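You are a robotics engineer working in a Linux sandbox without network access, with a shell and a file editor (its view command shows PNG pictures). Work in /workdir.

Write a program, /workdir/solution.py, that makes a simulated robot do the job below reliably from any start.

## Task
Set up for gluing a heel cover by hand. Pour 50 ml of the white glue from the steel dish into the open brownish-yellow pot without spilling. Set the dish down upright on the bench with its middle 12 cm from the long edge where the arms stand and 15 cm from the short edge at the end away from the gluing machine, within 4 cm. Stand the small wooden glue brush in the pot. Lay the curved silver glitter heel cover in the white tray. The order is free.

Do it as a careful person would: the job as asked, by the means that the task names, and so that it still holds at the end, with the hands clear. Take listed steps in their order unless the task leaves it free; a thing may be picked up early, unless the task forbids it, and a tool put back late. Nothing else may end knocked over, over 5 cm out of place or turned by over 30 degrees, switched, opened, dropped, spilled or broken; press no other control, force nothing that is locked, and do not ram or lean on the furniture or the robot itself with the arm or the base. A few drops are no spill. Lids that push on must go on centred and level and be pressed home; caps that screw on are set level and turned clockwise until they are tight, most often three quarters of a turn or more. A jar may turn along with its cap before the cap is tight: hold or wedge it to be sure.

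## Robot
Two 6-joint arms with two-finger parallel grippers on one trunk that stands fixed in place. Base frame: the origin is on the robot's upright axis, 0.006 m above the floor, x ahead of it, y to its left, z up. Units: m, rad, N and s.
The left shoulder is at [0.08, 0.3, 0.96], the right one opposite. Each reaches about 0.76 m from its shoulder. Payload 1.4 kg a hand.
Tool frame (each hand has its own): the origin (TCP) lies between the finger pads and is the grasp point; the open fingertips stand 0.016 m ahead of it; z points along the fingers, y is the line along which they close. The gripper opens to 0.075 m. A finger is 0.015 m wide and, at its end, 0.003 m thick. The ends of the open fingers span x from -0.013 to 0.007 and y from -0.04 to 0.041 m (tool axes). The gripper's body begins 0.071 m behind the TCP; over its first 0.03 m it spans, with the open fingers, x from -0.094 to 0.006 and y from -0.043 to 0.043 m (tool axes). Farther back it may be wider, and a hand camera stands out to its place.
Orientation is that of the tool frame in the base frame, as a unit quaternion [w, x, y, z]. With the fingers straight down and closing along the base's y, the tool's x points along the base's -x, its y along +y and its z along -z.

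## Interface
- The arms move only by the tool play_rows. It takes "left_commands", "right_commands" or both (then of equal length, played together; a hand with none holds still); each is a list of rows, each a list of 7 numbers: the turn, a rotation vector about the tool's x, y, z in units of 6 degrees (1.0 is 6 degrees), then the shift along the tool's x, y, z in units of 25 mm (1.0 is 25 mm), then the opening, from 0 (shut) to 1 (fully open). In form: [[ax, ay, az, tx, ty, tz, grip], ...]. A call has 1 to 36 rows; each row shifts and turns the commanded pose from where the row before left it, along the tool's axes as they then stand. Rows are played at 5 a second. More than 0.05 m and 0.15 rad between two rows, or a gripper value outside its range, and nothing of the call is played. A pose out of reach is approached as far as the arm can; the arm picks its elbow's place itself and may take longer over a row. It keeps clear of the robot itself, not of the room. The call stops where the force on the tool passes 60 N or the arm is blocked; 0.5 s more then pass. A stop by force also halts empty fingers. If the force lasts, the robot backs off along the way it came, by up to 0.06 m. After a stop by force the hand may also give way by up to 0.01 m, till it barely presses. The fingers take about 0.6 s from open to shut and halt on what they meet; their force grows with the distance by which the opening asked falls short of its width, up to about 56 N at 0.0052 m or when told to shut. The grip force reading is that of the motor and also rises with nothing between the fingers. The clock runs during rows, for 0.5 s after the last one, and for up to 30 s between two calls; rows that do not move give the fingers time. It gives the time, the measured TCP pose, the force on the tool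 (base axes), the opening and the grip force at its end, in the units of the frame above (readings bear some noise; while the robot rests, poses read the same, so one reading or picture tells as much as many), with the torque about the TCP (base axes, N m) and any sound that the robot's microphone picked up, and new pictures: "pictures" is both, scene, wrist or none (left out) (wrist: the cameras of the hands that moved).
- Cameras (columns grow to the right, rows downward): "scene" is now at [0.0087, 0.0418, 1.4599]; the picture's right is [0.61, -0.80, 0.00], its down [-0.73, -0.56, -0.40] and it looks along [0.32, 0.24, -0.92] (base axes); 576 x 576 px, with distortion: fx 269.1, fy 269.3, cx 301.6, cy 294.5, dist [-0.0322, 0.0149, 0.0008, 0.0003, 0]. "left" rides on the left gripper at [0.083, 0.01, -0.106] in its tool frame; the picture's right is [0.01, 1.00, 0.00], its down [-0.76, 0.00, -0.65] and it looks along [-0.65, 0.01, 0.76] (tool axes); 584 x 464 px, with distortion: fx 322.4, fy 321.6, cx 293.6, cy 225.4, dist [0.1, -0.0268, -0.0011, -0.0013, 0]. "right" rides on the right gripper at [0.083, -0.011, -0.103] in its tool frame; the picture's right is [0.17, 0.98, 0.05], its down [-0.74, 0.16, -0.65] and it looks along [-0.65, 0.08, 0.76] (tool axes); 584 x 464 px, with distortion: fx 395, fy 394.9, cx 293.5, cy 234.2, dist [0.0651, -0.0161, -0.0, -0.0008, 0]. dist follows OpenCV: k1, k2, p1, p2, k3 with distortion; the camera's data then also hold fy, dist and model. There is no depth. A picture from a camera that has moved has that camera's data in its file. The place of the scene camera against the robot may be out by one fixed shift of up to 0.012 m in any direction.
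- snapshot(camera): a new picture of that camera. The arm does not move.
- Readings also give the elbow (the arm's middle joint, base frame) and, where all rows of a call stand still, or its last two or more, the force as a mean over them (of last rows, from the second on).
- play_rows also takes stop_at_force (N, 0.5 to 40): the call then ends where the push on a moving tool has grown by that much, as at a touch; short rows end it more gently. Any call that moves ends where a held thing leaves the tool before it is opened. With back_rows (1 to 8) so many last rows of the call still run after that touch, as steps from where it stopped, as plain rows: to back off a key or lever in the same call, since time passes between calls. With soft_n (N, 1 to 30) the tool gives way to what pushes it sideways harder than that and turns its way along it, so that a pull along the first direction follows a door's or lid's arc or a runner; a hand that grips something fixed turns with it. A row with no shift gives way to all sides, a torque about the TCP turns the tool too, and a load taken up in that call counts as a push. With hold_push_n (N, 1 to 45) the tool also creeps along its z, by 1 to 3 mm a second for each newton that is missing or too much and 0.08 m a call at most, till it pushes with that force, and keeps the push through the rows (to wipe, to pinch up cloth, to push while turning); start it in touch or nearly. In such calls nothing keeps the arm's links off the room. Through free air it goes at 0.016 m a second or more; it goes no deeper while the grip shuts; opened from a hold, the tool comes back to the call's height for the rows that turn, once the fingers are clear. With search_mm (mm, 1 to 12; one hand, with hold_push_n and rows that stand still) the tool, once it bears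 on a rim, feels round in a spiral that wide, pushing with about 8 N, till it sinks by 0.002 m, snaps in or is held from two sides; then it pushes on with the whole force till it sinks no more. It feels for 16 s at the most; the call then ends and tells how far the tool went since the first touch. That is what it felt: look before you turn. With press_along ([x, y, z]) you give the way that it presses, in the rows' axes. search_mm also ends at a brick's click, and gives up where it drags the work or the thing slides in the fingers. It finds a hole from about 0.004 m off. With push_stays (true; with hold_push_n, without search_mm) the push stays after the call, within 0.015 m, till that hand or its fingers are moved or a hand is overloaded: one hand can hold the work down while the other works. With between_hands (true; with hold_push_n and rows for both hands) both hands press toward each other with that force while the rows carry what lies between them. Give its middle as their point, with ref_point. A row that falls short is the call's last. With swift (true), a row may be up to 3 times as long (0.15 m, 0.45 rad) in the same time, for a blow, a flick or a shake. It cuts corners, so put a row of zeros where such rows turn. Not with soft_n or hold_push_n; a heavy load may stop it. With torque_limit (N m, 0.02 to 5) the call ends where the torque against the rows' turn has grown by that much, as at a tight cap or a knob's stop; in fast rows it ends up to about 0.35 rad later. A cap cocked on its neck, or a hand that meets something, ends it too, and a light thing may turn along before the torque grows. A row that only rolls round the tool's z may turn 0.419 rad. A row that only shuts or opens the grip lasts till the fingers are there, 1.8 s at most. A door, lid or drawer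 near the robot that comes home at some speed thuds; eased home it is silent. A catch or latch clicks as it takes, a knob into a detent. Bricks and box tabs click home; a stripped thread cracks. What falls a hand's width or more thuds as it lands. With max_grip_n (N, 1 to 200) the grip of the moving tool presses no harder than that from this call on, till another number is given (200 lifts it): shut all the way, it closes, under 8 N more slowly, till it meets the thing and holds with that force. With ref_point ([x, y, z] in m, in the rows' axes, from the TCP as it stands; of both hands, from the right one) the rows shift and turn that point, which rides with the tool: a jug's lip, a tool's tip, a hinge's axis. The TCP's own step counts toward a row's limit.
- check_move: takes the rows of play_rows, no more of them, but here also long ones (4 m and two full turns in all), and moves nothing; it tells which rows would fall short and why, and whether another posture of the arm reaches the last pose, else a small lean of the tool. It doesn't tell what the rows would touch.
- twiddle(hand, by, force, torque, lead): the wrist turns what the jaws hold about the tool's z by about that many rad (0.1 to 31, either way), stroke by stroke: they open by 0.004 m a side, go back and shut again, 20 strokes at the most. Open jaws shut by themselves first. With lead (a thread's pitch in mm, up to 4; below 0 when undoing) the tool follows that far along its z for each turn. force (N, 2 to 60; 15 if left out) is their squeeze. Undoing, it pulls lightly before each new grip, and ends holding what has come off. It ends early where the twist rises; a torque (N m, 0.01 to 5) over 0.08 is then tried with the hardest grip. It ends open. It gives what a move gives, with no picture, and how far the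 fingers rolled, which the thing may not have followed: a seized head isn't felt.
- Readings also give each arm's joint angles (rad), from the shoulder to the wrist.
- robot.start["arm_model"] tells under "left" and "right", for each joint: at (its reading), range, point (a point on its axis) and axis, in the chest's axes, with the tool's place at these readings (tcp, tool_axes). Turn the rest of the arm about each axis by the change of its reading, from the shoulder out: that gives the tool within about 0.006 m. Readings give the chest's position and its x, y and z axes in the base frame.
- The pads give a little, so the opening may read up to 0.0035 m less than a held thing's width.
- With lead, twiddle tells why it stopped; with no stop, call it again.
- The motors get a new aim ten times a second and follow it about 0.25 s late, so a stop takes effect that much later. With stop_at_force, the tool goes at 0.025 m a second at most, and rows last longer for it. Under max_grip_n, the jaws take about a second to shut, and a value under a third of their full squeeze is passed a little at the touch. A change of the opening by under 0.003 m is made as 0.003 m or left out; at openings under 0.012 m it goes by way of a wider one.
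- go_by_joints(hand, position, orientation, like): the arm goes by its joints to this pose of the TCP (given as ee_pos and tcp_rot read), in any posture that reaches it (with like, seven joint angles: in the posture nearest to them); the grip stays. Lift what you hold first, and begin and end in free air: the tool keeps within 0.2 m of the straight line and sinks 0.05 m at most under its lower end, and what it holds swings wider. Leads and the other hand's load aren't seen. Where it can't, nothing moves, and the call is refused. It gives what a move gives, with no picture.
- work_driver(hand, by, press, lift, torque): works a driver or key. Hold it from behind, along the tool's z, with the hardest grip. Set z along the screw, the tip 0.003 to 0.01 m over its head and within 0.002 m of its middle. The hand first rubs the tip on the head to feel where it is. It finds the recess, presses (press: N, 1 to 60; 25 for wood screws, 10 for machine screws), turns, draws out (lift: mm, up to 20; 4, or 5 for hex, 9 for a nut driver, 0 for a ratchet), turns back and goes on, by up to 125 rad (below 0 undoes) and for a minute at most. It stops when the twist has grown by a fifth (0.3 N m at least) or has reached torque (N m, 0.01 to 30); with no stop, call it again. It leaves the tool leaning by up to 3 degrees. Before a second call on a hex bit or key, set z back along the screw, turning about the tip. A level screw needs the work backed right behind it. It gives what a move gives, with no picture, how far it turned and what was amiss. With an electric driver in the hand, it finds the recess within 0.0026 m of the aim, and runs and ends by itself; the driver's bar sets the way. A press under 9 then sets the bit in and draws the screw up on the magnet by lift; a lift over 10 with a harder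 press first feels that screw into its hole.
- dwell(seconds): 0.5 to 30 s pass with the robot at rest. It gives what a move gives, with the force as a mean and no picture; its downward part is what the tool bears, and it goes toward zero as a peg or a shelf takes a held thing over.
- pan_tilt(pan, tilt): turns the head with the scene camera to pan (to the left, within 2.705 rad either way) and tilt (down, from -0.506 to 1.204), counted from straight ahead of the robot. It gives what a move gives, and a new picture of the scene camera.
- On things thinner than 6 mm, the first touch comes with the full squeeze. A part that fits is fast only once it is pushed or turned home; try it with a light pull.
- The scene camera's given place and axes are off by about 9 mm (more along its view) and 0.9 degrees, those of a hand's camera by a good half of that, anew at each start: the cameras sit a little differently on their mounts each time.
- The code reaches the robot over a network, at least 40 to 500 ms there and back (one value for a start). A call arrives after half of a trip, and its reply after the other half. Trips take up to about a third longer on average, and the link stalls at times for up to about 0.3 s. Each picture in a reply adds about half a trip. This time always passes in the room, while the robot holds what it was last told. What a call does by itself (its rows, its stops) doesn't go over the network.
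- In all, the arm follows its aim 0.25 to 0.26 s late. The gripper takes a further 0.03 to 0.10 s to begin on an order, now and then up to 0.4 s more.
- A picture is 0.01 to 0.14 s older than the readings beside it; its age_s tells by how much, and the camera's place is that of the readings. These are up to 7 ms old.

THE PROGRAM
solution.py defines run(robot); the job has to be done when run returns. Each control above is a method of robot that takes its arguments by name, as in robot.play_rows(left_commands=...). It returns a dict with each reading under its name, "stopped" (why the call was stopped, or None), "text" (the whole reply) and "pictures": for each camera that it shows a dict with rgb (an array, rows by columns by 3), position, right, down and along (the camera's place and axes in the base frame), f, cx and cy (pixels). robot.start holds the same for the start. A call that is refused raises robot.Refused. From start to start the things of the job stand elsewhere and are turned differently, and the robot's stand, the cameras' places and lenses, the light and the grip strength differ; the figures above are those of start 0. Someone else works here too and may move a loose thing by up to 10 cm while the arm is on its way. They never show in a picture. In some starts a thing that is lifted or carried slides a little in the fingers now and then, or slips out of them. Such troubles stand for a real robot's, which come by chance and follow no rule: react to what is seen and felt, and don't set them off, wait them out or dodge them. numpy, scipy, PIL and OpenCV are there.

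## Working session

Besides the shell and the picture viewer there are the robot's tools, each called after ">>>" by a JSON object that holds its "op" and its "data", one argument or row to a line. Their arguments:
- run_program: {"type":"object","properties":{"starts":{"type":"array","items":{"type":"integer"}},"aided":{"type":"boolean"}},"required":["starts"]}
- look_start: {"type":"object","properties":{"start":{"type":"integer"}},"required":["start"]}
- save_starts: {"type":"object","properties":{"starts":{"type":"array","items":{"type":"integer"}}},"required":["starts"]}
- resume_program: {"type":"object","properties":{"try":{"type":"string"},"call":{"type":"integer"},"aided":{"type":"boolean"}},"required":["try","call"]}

Start 0 reads:
clock: 0.0
left_ee_pos: [0.3967, 0.3003, 0.8855]
left_tcp_rot: [0.0, 0.001, 1.0, -0.003]
left_ft_force: [0.1, 0.8, 0.4]
left_moment: [0.0, -0.01, -0.01]
left_grip_width: 0.075
left_finger_force: 0.1
left_joint angles: [-0.003, 0.466, 0.0, 1.627, 1.051, 1.566, -0.005]
left_elbow: [0.199, 0.2998, 1.1959]
right_ee_pos: [0.3978, -0.3004, 0.8847]
right_tcp_rot: [0.003, -0.001, 1.0, 0.003]
right_ft_force: [-0.4, -0.5, -0.2]
right_moment: [-0.02, -0.05, 0.03]
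right_grip_width: 0.075
right_finger_force: 0.1
right_joint angles: [-0.003, 0.466, 0.0, 1.628, 1.042, 1.566, -0.003]
right_elbow: [0.1991, -0.2999, 1.196]
chest position: [0.0, 0.0001, 0.9601]
chest axes: [[1.0, 0.0, 0.0], [0.0, 1.0, 0.0], [0.0, 0.0, 1.0]]
head pan, tilt: [0.651, 1.159]
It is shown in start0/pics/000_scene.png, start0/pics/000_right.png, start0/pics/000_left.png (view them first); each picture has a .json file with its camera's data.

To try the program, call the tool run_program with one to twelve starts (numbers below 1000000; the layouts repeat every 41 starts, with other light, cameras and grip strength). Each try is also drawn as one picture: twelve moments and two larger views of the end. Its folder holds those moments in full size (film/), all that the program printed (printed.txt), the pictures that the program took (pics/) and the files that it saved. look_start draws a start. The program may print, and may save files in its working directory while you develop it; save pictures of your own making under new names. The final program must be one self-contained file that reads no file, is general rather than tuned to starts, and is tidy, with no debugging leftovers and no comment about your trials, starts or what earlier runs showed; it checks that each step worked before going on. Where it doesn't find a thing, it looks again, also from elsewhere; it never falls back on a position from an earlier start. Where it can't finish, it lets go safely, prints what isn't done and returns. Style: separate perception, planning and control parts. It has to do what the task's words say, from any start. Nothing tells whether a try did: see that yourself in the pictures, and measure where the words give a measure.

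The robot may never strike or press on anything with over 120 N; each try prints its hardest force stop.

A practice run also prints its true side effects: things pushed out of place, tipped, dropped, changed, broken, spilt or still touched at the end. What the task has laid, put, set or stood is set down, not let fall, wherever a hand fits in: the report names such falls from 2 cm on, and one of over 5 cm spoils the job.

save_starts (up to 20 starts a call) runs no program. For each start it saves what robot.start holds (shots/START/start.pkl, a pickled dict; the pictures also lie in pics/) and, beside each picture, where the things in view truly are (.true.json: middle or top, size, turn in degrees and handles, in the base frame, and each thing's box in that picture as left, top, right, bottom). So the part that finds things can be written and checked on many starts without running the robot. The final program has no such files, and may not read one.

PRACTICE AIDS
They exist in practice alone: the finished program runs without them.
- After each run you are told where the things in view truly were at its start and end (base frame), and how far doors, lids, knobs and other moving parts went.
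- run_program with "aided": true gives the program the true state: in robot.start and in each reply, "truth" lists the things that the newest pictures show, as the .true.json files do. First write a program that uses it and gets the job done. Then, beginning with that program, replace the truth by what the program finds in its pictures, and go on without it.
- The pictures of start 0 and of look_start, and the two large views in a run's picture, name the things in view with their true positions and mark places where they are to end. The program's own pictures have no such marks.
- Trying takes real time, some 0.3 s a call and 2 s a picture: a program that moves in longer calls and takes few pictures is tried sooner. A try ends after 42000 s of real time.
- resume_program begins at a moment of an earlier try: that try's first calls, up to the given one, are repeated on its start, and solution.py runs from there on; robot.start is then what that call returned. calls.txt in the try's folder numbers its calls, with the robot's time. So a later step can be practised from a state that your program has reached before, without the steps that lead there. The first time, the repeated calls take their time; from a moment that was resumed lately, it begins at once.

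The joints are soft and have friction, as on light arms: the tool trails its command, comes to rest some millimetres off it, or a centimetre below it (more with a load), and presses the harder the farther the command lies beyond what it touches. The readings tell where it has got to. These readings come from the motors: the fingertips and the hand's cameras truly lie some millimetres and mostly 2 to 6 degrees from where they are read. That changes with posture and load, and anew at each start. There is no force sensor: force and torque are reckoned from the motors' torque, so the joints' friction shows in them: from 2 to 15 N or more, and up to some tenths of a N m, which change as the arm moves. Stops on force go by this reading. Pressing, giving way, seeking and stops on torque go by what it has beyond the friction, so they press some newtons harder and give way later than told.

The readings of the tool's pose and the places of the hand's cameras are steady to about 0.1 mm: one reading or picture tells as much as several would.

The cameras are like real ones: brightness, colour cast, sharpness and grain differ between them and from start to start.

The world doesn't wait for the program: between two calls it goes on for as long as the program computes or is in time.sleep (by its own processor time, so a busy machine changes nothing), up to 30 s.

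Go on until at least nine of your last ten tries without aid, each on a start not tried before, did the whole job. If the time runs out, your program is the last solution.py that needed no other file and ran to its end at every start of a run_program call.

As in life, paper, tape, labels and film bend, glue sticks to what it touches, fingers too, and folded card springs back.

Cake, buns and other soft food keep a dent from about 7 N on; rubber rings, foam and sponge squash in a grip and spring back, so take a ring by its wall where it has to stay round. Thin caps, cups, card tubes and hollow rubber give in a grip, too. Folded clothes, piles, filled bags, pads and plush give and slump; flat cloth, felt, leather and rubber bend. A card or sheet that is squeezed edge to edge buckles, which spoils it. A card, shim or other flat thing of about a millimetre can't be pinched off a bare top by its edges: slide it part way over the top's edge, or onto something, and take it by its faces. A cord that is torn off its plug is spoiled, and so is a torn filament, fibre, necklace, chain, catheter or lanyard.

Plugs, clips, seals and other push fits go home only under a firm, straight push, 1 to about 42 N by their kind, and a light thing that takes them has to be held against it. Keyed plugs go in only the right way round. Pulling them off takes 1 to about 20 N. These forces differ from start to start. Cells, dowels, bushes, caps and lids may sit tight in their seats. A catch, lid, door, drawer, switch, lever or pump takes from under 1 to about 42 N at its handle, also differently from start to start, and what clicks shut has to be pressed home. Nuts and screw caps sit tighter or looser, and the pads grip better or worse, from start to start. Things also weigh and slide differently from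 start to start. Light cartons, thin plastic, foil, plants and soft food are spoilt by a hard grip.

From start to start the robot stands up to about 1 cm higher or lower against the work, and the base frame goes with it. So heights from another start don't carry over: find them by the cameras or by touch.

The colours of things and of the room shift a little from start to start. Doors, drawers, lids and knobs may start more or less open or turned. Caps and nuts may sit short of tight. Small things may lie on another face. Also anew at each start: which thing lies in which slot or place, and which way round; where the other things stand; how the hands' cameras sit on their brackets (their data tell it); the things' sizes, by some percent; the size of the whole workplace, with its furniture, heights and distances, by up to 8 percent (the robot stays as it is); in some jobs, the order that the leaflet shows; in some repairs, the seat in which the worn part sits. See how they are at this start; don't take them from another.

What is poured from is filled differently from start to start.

```bash
cd /workdir; ls -laR . | head -50; cat start0/pics/*.json; nproc; python3 -c "import cv2, scipy, numpy; print(cv2.__version__, scipy.__version__, numpy.__version__)"
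```

```text
.:
total 16
drwxr-xr-x  4 agent agent 4096 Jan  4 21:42 .
drwxr-xr-x 22 root  root  4096 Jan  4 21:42 ..
drwxr-xr-x  2 agent agent 4096 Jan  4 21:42 pics
drwxr-xr-x  3 agent agent 4096 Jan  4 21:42 start0

./pics:
total 8
drwxr-xr-x 2 agent agent 4096 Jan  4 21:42 .
drwxr-xr-x 4 agent agent 4096 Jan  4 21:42 ..

./start0:
total 12
drwxr-xr-x 3 agent agent 4096 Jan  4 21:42 .
drwxr-xr-x 4 agent agent 4096 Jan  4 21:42 ..
drwxr-xr-x 2 agent agent 4096 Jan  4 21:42 pics

./start0/pics:
total 1180
drwxr-xr-x 2 agent agent   4096 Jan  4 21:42 .
drwxr-xr-x 3 agent agent   4096 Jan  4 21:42 ..
-rw-r--r-- 1 agent agent    273 Jan  1  1970 000_left.json
-rw-r--r-- 1 agent agent 423886 Jan  1  1970 000_left.png
-rw-r--r-- 1 agent agent    275 Jan  1  1970 000_right.json
-rw-r--r-- 1 agent agent 293593 Jan  1  1970 000_right.png
-rw-r--r-- 1 agent agent    275 Jan  1  1970 000_scene.json
-rw-r--r-- 1 agent agent 464364 Jan  1  1970 000_scene.png
{"position": [0.3138, 0.3109, 0.9918], "right": [-0.0059, 1.0, -0.0013], "down": [0.7572, 0.0053, 0.6532], "along": [0.6532, 0.0029, -0.7572], "f": 322.4, "cx": 293.6, "cy": 225.4, "fy": 321.6, "dist": [0.1, -0.0268, -0.0011, -0.0013, 0], "model": "radial", "age_s": 0.045}{"position": [0.3153, -0.3107, 0.987], "right": [-0.1686, 0.9848, -0.0408], "down": [0.7383, 0.1536, 0.6568], "along": [0.6531, 0.0807, -0.753], "f": 395.0, "cx": 293.5, "cy": 234.2, "fy": 394.9, "dist": [0.0651, -0.0161, -0.0, -0.0008, 0], "model": "radial", "age_s": 0.038}{"position": [0.0087, 0.0418, 1.4599], "right": [0.6066, -0.795, 0.0], "down": [-0.7285, -0.5558, -0.4004], "along": [0.3183, 0.2429, -0.9163], "f": 269.1, "cx": 301.6, "cy": 294.5, "fy": 269.3, "dist": [-0.0322, 0.0149, 0.0008, 0.0003, 0], "model": "radial", "age_s": 0.037}2
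4.12.0 1.16.1 2.3.5
```

View /workdir/start0/pics/000_scene.png

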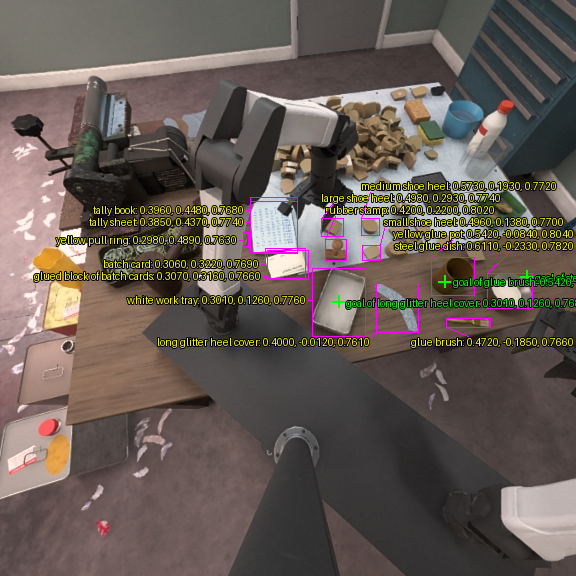

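View /workdir/start0/pics/000_right.png

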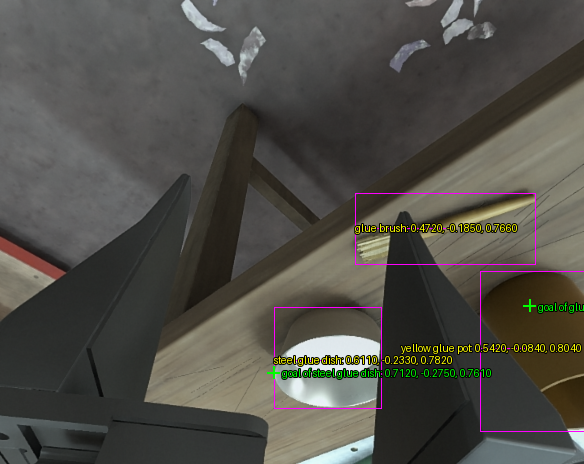

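View /workdir/start0/pics/000_left.png

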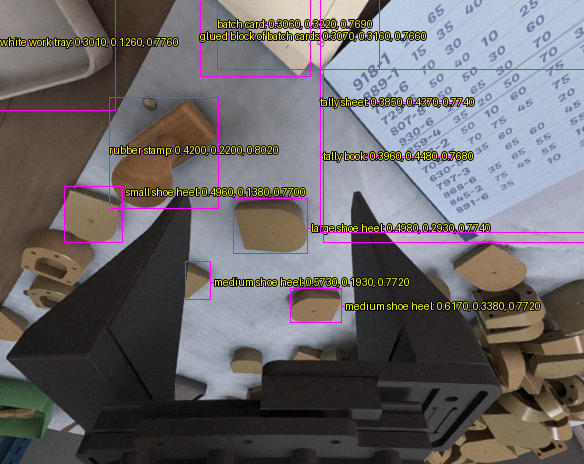

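>>> {"op": "save_starts", "data": {
  "starts": [0,1,2,3,4,5,6,7,8,9,10,11,12,13,14,15,16,17,18,19]
}}

```text
shots/0: start.pkl, pics/000_scene.true.json, pics/000_right.true.json, pics/000_left.true.json
shots/1: start.pkl, pics/000_scene.true.json, pics/000_right.true.json, pics/000_left.true.json
shots/2: start.pkl, pics/000_scene.true.json, pics/000_right.true.json, pics/000_left.true.json
shots/3: start.pkl, pics/000_scene.true.json, pics/000_right.true.json, pics/000_left.true.json
shots/4: start.pkl, pics/000_scene.true.json, pics/000_right.true.json, pics/000_left.true.json
shots/5: start.pkl, pics/000_scene.true.json, pics/000_right.true.json, pics/000_left.true.json
shots/6: start.pkl, pics/000_scene.true.json, pics/000_right.true.json, pics/000_left.true.json
shots/7: start.pkl, pics/000_scene.true.json, pics/000_right.true.json, pics/000_left.true.json
shots/8: start.pkl, pics/000_scene.true.json, pics/000_right.true.json, pics/000_left.true.json
shots/9: start.pkl, pics/000_scene.true.json, pics/000_right.true.json, pics/000_left.true.json
shots/10: start.pkl, pics/000_scene.true.json, pics/000_right.true.json, pics/000_left.true.json
shots/11: start.pkl, pics/000_scene.true.json, pics/000_right.true.json, pics/000_left.true.json
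shots/12: start.pkl, pics/000_scene.true.json, pics/000_right.true.json, pics/000_left.true.json
shots/13: start.pkl, pics/000_scene.true.json, pics/000_right.true.json, pics/000_left.true.json
shots/14: start.pkl, pics/000_scene.true.json, pics/000_right.true.json, pics/000_left.true.json
shots/15: start.pkl, pics/000_scene.true.json, pics/000_right.true.json, pics/000_left.true.json
shots/16: start.pkl, pics/000_scene.true.json, pics/000_right.true.json, pics/000_left.true.json
shots/17: start.pkl, pics/000_scene.true.json, pics/000_right.true.json, pics/000_left.true.json
shots/18: start.pkl, pics/000_scene.true.json, pics/000_right.true.json, pics/000_left.true.json
shots/19: start.pkl, pics/000_scene.true.json, pics/000_right.true.json, pics/000_left.true.json
```

```bash
cd /workdir; ls shots/0 shots/0/pics; cat shots/0/pics/000_scene.true.json; echo; python3 -c "
import pickle
d=pickle.load(open('shots/0/start.pkl','rb'))
for k,v in d.items():
    if k=='pictures':
        for c,p in v.items(): print(c,{a:(b if a!='rgb' else b.shape) for a,b in p.items()})
    else: print(k,':',v)
"
```

```text
shots/0:
pics
start.pkl

shots/0/pics:
000_left.json
000_left.png
000_left.true.json
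000_right.json
000_right.png
000_right.true.json
000_scene.json
000_scene.png
000_scene.true.json
{"time_s": 0.0, "things": [{"name": "steel glue dish", "centre": [0.611, -0.233, 0.782], "size": [0.106, 0.104, 0.042], "yaw": -121.0, "tilt": 0, "foot_top_z": [0.761, 0.803], "box": [487, 273, 532, 308]}, {"name": "yellow glue pot", "centre": [0.542, -0.084, 0.804], "size": [0.076, 0.074, 0.087], "yaw": -79.0, "tilt": 0, "foot_top_z": [0.761, 0.848], "box": [431, 257, 474, 295]}, {"name": "bench back strip", "top": [0.28, 0.101, 0.761], "size": [1.35, 0.235], "yaw": 140.0}, {"name": "glue brush", "centre": [0.472, -0.185, 0.766], "size": [0.118, 0.019, 0.01], "yaw": -56.0, "tilt": 1, "foot_top_z": [0.759, 0.772], "box": [446, 318, 490, 327]}, {"name": "long glitter heel cover", "centre": [0.4, -0.012, 0.761], "corners": [[0.358, -0.083, 0.762], [0.368, -0.09, 0.762], [0.423, 0.069, 0.761], [0.411, 0.07, 0.761]], "top_z": 0.762, "own_corners": [[0.431, 0.014, 0.761], [0.4, 0.064, 0.761], [0.353, -0.071, 0.761], [0.408, -0.052, 0.761]], "lies_open": 1.0, "box": [376, 283, 418, 332]}, {"name": "white work tray", "centre": [0.301, 0.126, 0.776], "size": [0.174, 0.102, 0.031], "yaw": -163.0, "tilt": 0, "foot_top_z": [0.761, 0.791], "box": [312, 268, 365, 336]}, {"name": "rubber stamp", "centre": [0.42, 0.22, 0.802], "size": [0.063, 0.032, 0.08], "yaw": 125.0, "tilt": 0, "foot_top_z": [0.762, 0.842], "handles": [[0.42, 0.22, 0.824]], "box": [325, 239, 346, 260]}, {"name": "batch card", "centre": [0.306, 0.322, 0.769], "size": [0.102, 0.072, 0.001], "yaw": 149.0, "tilt": 0, "foot_top_z": [0.769, 0.77], "box": [265, 248, 305, 278]}, {"name": "glued block of batch cards", "centre": [0.307, 0.316, 0.766], "size": [0.108, 0.073, 0.007], "yaw": 142.0, "tilt": 0, "foot_top_z": [0.762, 0.769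], "box": [267, 250, 308, 279]}, {"name": "large shoe heel", "centre": [0.498, 0.293, 0.774], "size": [0.061, 0.052, 0.022], "yaw": 98.0, "tilt": 0, "foot_top_z": [0.762, 0.785], "box": [321, 218, 343, 236]}, {"name": "tally sheet", "centre": [0.385, 0.437, 0.774], "corners": [[0.368, 0.325, 0.773], [0.496, 0.457, 0.774], [0.402, 0.548, 0.774], [0.274, 0.416, 0.774]], "top_z": 0.774, "own_corners": [[0.496, 0.457, 0.774], [0.402, 0.548, 0.774], [0.274, 0.416, 0.774], [0.368, 0.325, 0.773]], "lies_open": 1.0, "box": [250, 201, 297, 252]}, {"name": "tally book", "centre": [0.396, 0.448, 0.768], "size": [0.136, 0.204, 0.011], "yaw": 136.0, "tilt": 0, "foot_top_z": [0.762, 0.773], "box": [250, 197, 297, 253]}, {"name": "small shoe heel", "centre": [0.496, 0.138, 0.77], "size": [0.047, 0.04, 0.016], "yaw": -24.0, "tilt": 0, "foot_top_z": [0.762, 0.779], "box": [362, 245, 380, 260]}, {"name": "medium shoe heel", "centre": [0.573, 0.193, 0.772], "size": [0.054, 0.046, 0.019], "yaw": -131.0, "tilt": 0, "foot_top_z": [0.762, 0.782], "box": [361, 218, 379, 235]}, {"name": "yellow pull ring", "centre": [0.298, 0.489, 0.763], "size": [0.031, 0.068, 0.007], "yaw": 148.0, "tilt": 0, "foot_top_z": [0.76, 0.767], "box": [243, 232, 248, 246]}, {"name": "medium shoe heel", "centre": [0.617, 0.338, 0.772], "size": [0.054, 0.046, 0.019], "yaw": -98.0, "tilt": 0, "foot_top_z": [0.762, 0.782]}]}
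stopped : None
text : clock: 0.0
left_ee_pos: [0.3967, 0.3003, 0.8855]
left_tcp_rot: [0.0, 0.001, 1.0, -0.003]
left_ft_force: [0.1, 0.8, 0.4]
left_moment: [0.0, -0.01, -0.01]
left_grip_width: 0.075
left_finger_force: 0.1
left_joint angles: [-0.003, 0.466, 0.0, 1.627, 1.051, 1.566, -0.005]
left_elbow: [0.199, 0.2998, 1.1959]
right_ee_pos: [0.3978, -0.3004, 0.8847]
right_tcp_rot: [0.003, -0.001, 1.0, 0.003]
right_ft_force: [-0.4, -0.5, -0.2]
right_moment: [-0.02, -0.05, 0.03]
right_grip_width: 0.075
right_finger_force: 0.1
right_joint angles: [-0.003, 0.466, 0.0, 1.628, 1.042, 1.566, -0.003]
right_elbow: [0.1991, -0.2999, 1.196]
chest position: [0.0, 0.0001, 0.9601]
chest axes: [[1.0, 0.0, 0.0], [0.0, 1.0, 0.0], [0.0, 0.0, 1.0]]
head pan, tilt: [0.651, 1.159]
clock : 0.0
left_ee_pos : [0.3967, 0.3003, 0.8855]
left_tcp_rot : [0.0, 0.001, 1.0, -0.003]
left_ft_force : [0.1, 0.8, 0.4]
left_moment : [0.0, -0.01, -0.01]
left_grip_width : 0.075
left_finger_force : 0.1
left_joint angles : [-0.003, 0.466, 0.0, 1.627, 1.051, 1.566, -0.005]
left_elbow : [0.199, 0.2998, 1.1959]
right_ee_pos : [0.3978, -0.3004, 0.8847]
right_tcp_rot : [0.003, -0.001, 1.0, 0.003]
right_ft_force : [-0.4, -0.5, -0.2]
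right_moment : [-0.02, -0.05, 0.03]
right_grip_width : 0.075
right_finger_force : 0.1
right_joint angles : [-0.003, 0.466, 0.0, 1.628, 1.042, 1.566, -0.003]
right_elbow : [0.1991, -0.2999, 1.196]
chest position : [0.0, 0.0001, 0.9601]
chest axes : [[1.0, 0.0, 0.0], [0.0, 1.0, 0.0], [0.0, 0.0, 1.0]]
head pan, tilt : [0.651, 1.159]
scene {'position': array([0.0087, 0.0418, 1.4599]), 'right': array([ 0.6066, -0.795 ,  0.    ]), 'down': array([-0.7285, -0.5558, -0.4004]), 'along': array([ 0.3183,  0.2429, -0.9163]), 'f': 269.1, 'cx': 301.6, 'cy': 294.5, 'fy': 269.3, 'dist': array([-0.0322,  0.0149,  0.0008,  0.0003,  0.    ]), 'model': 'radial', 'age_s': 0.037, 'rgb': (576, 576, 3)}
right {'position': array([ 0.3153, -0.3107,  0.987 ]), 'right': array([-0.1686,  0.9848, -0.0408]), 'down': array([0.7383, 0.1536, 0.6568]), 'along': array([ 0.6531,  0.0807, -0.753 ]), 'f': 395.0, 'cx': 293.5, 'cy': 234.2, 'fy': 394.9, 'dist': array([ 0.0651, -0.0161, -0.    , -0.0008,  0.    ]), 'model': 'radial', 'age_s': 0.038, 'rgb': (464, 584, 3)}
left {'position': array([0.3138, 0.3109, 0.9918]), 'right': array([-0.0059,  1.    , -0.0013]), 'down': array([0.7572, 0.0053, 0.6532]), 'along': array([ 0.6532,  0.0029, -0.7572]), 'f': 322.4, 'cx': 293.6, 'cy': 225.4, 'fy': 321.6, 'dist': array([ 0.1   , -0.0268, -0.0011, -0.0013,  0.    ]), 'model': 'radial', 'age_s': 0.045, 'rgb': (464, 584, 3)}
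arm_model : {'left': {'at': [-0.00332, 0.46618, 0.0, 1.62577, 1.04999, 1.56573, -0.00436], 'range': [[-2.58309, 3.01942], [-1.53589, 2.05949], [0.0, 0.0], [0.03491, 3.05433], [-1.53589, 1.53589], [0.03491, 3.10669], [-2.05949, 2.05949]], 'point': [[0.06, 0.3, -0.0409], [0.08, 0.3, 0.0], [0.08, 0.3, 0.0], [0.1987, 0.3004, 0.2358], [0.441, 0.3012, 0.1659], [0.4805, 0.3014, 0.0919], [0.441, 0.3011, 0.0566]], 'axis': [[0.0, 0.0, -1.0], [-0.0033, 1.0, 0.0], [0.0, 0.0, 0.0], [-0.0033, 1.0, 0.0], [-0.0033, 1.0, 0.0], [1.0, 0.0033, -0.0004], [0.0004, 0.005, 1.0]], 'slides': [False, False, False, False, False, False, False], 'tcp': [0.3969, 0.3005, -0.0744], 'tool_axes': [[-1.0, 0.0011, 0.0004], [0.0011, 1.0, -0.005], [-0.0004, -0.005, -1.0]]}, 'right': {'at': [-0.00297, 0.46548, 0.0, 1.62926, 1.04179, 1.56539, -0.00436], 'range': [[-2.58309, 3.01942], [-1.53589, 2.05949], [0.0, 0.0], [0.03491, 3.05433], [-1.53589, 1.53589], [0.03491, 3.10669], [-2.05949, 2.05949]], 'point': [[0.06, -0.3, -0.0409], [0.08, -0.3, 0.0], [0.08, -0.3, 0.0], [0.1985, -0.3004, 0.2359], [0.4407, -0.3011, 0.1653], [0.4805, -0.3012, 0.0915], [0.4412, -0.3009, 0.056]], 'axis': [[0.0, 0.0, 1.0], [0.0029, 1.0, 0.0], [0.0, 0.0, 0.0], [0.0029, 1.0, 0.0], [0.0029, 1.0, 0.0], [-1.0, 0.0029, -0.005], [0.005, 0.0053, -1.0]], 'slides': [False, False, False, False, False, False, False], 'tcp': [0.3979, -0.3003, -0.0752], 'tool_axes': [[-1.0, -0.0015, -0.005], [-0.0015, 1.0, 0.0053], [0.005, 0.0053, -1.0]]}}
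```

>>> {"op": "save_starts", "data": {
  "starts": [20,21,22,23,24,25,26,27,28,29,30,31,32,33,34,35,36,37,38,39]
}}

```text
shots/20: start.pkl, pics/000_scene.true.json, pics/000_right.true.json, pics/000_left.true.json
shots/21: start.pkl, pics/000_scene.true.json, pics/000_right.true.json, pics/000_left.true.json
shots/22: start.pkl, pics/000_scene.true.json, pics/000_right.true.json, pics/000_left.true.json
shots/23: start.pkl, pics/000_scene.true.json, pics/000_right.true.json, pics/000_left.true.json
shots/24: start.pkl, pics/000_scene.true.json, pics/000_right.true.json, pics/000_left.true.json
shots/25: start.pkl, pics/000_scene.true.json, pics/000_right.true.json, pics/000_left.true.json
shots/26: start.pkl, pics/000_scene.true.json, pics/000_right.true.json, pics/000_left.true.json
shots/27: start.pkl, pics/000_scene.true.json, pics/000_right.true.json, pics/000_left.true.json
shots/28: start.pkl, pics/000_scene.true.json, pics/000_right.true.json, pics/000_left.true.json
shots/29: start.pkl, pics/000_scene.true.json, pics/000_right.true.json, pics/000_left.true.json
shots/30: start.pkl, pics/000_scene.true.json, pics/000_right.true.json, pics/000_left.true.json
shots/31: start.pkl, pics/000_scene.true.json, pics/000_right.true.json, pics/000_left.true.json
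shots/32: start.pkl, pics/000_scene.true.json, pics/000_right.true.json, pics/000_left.true.json
shots/33: start.pkl, pics/000_scene.true.json, pics/000_right.true.json, pics/000_left.true.json
shots/34: start.pkl, pics/000_scene.true.json, pics/000_right.true.json, pics/000_left.true.json
shots/35: start.pkl, pics/000_scene.true.json, pics/000_right.true.json, pics/000_left.true.json
shots/36: start.pkl, pics/000_scene.true.json, pics/000_right.true.json, pics/000_left.true.json
shots/37: start.pkl, pics/000_scene.true.json, pics/000_right.true.json, pics/000_left.true.json
shots/38: start.pkl, pics/000_scene.true.json, pics/000_right.true.json, pics/000_left.true.json
shots/39: start.pkl, pics/000_scene.true.json, pics/000_right.true.json, pics/000_left.true.json
```

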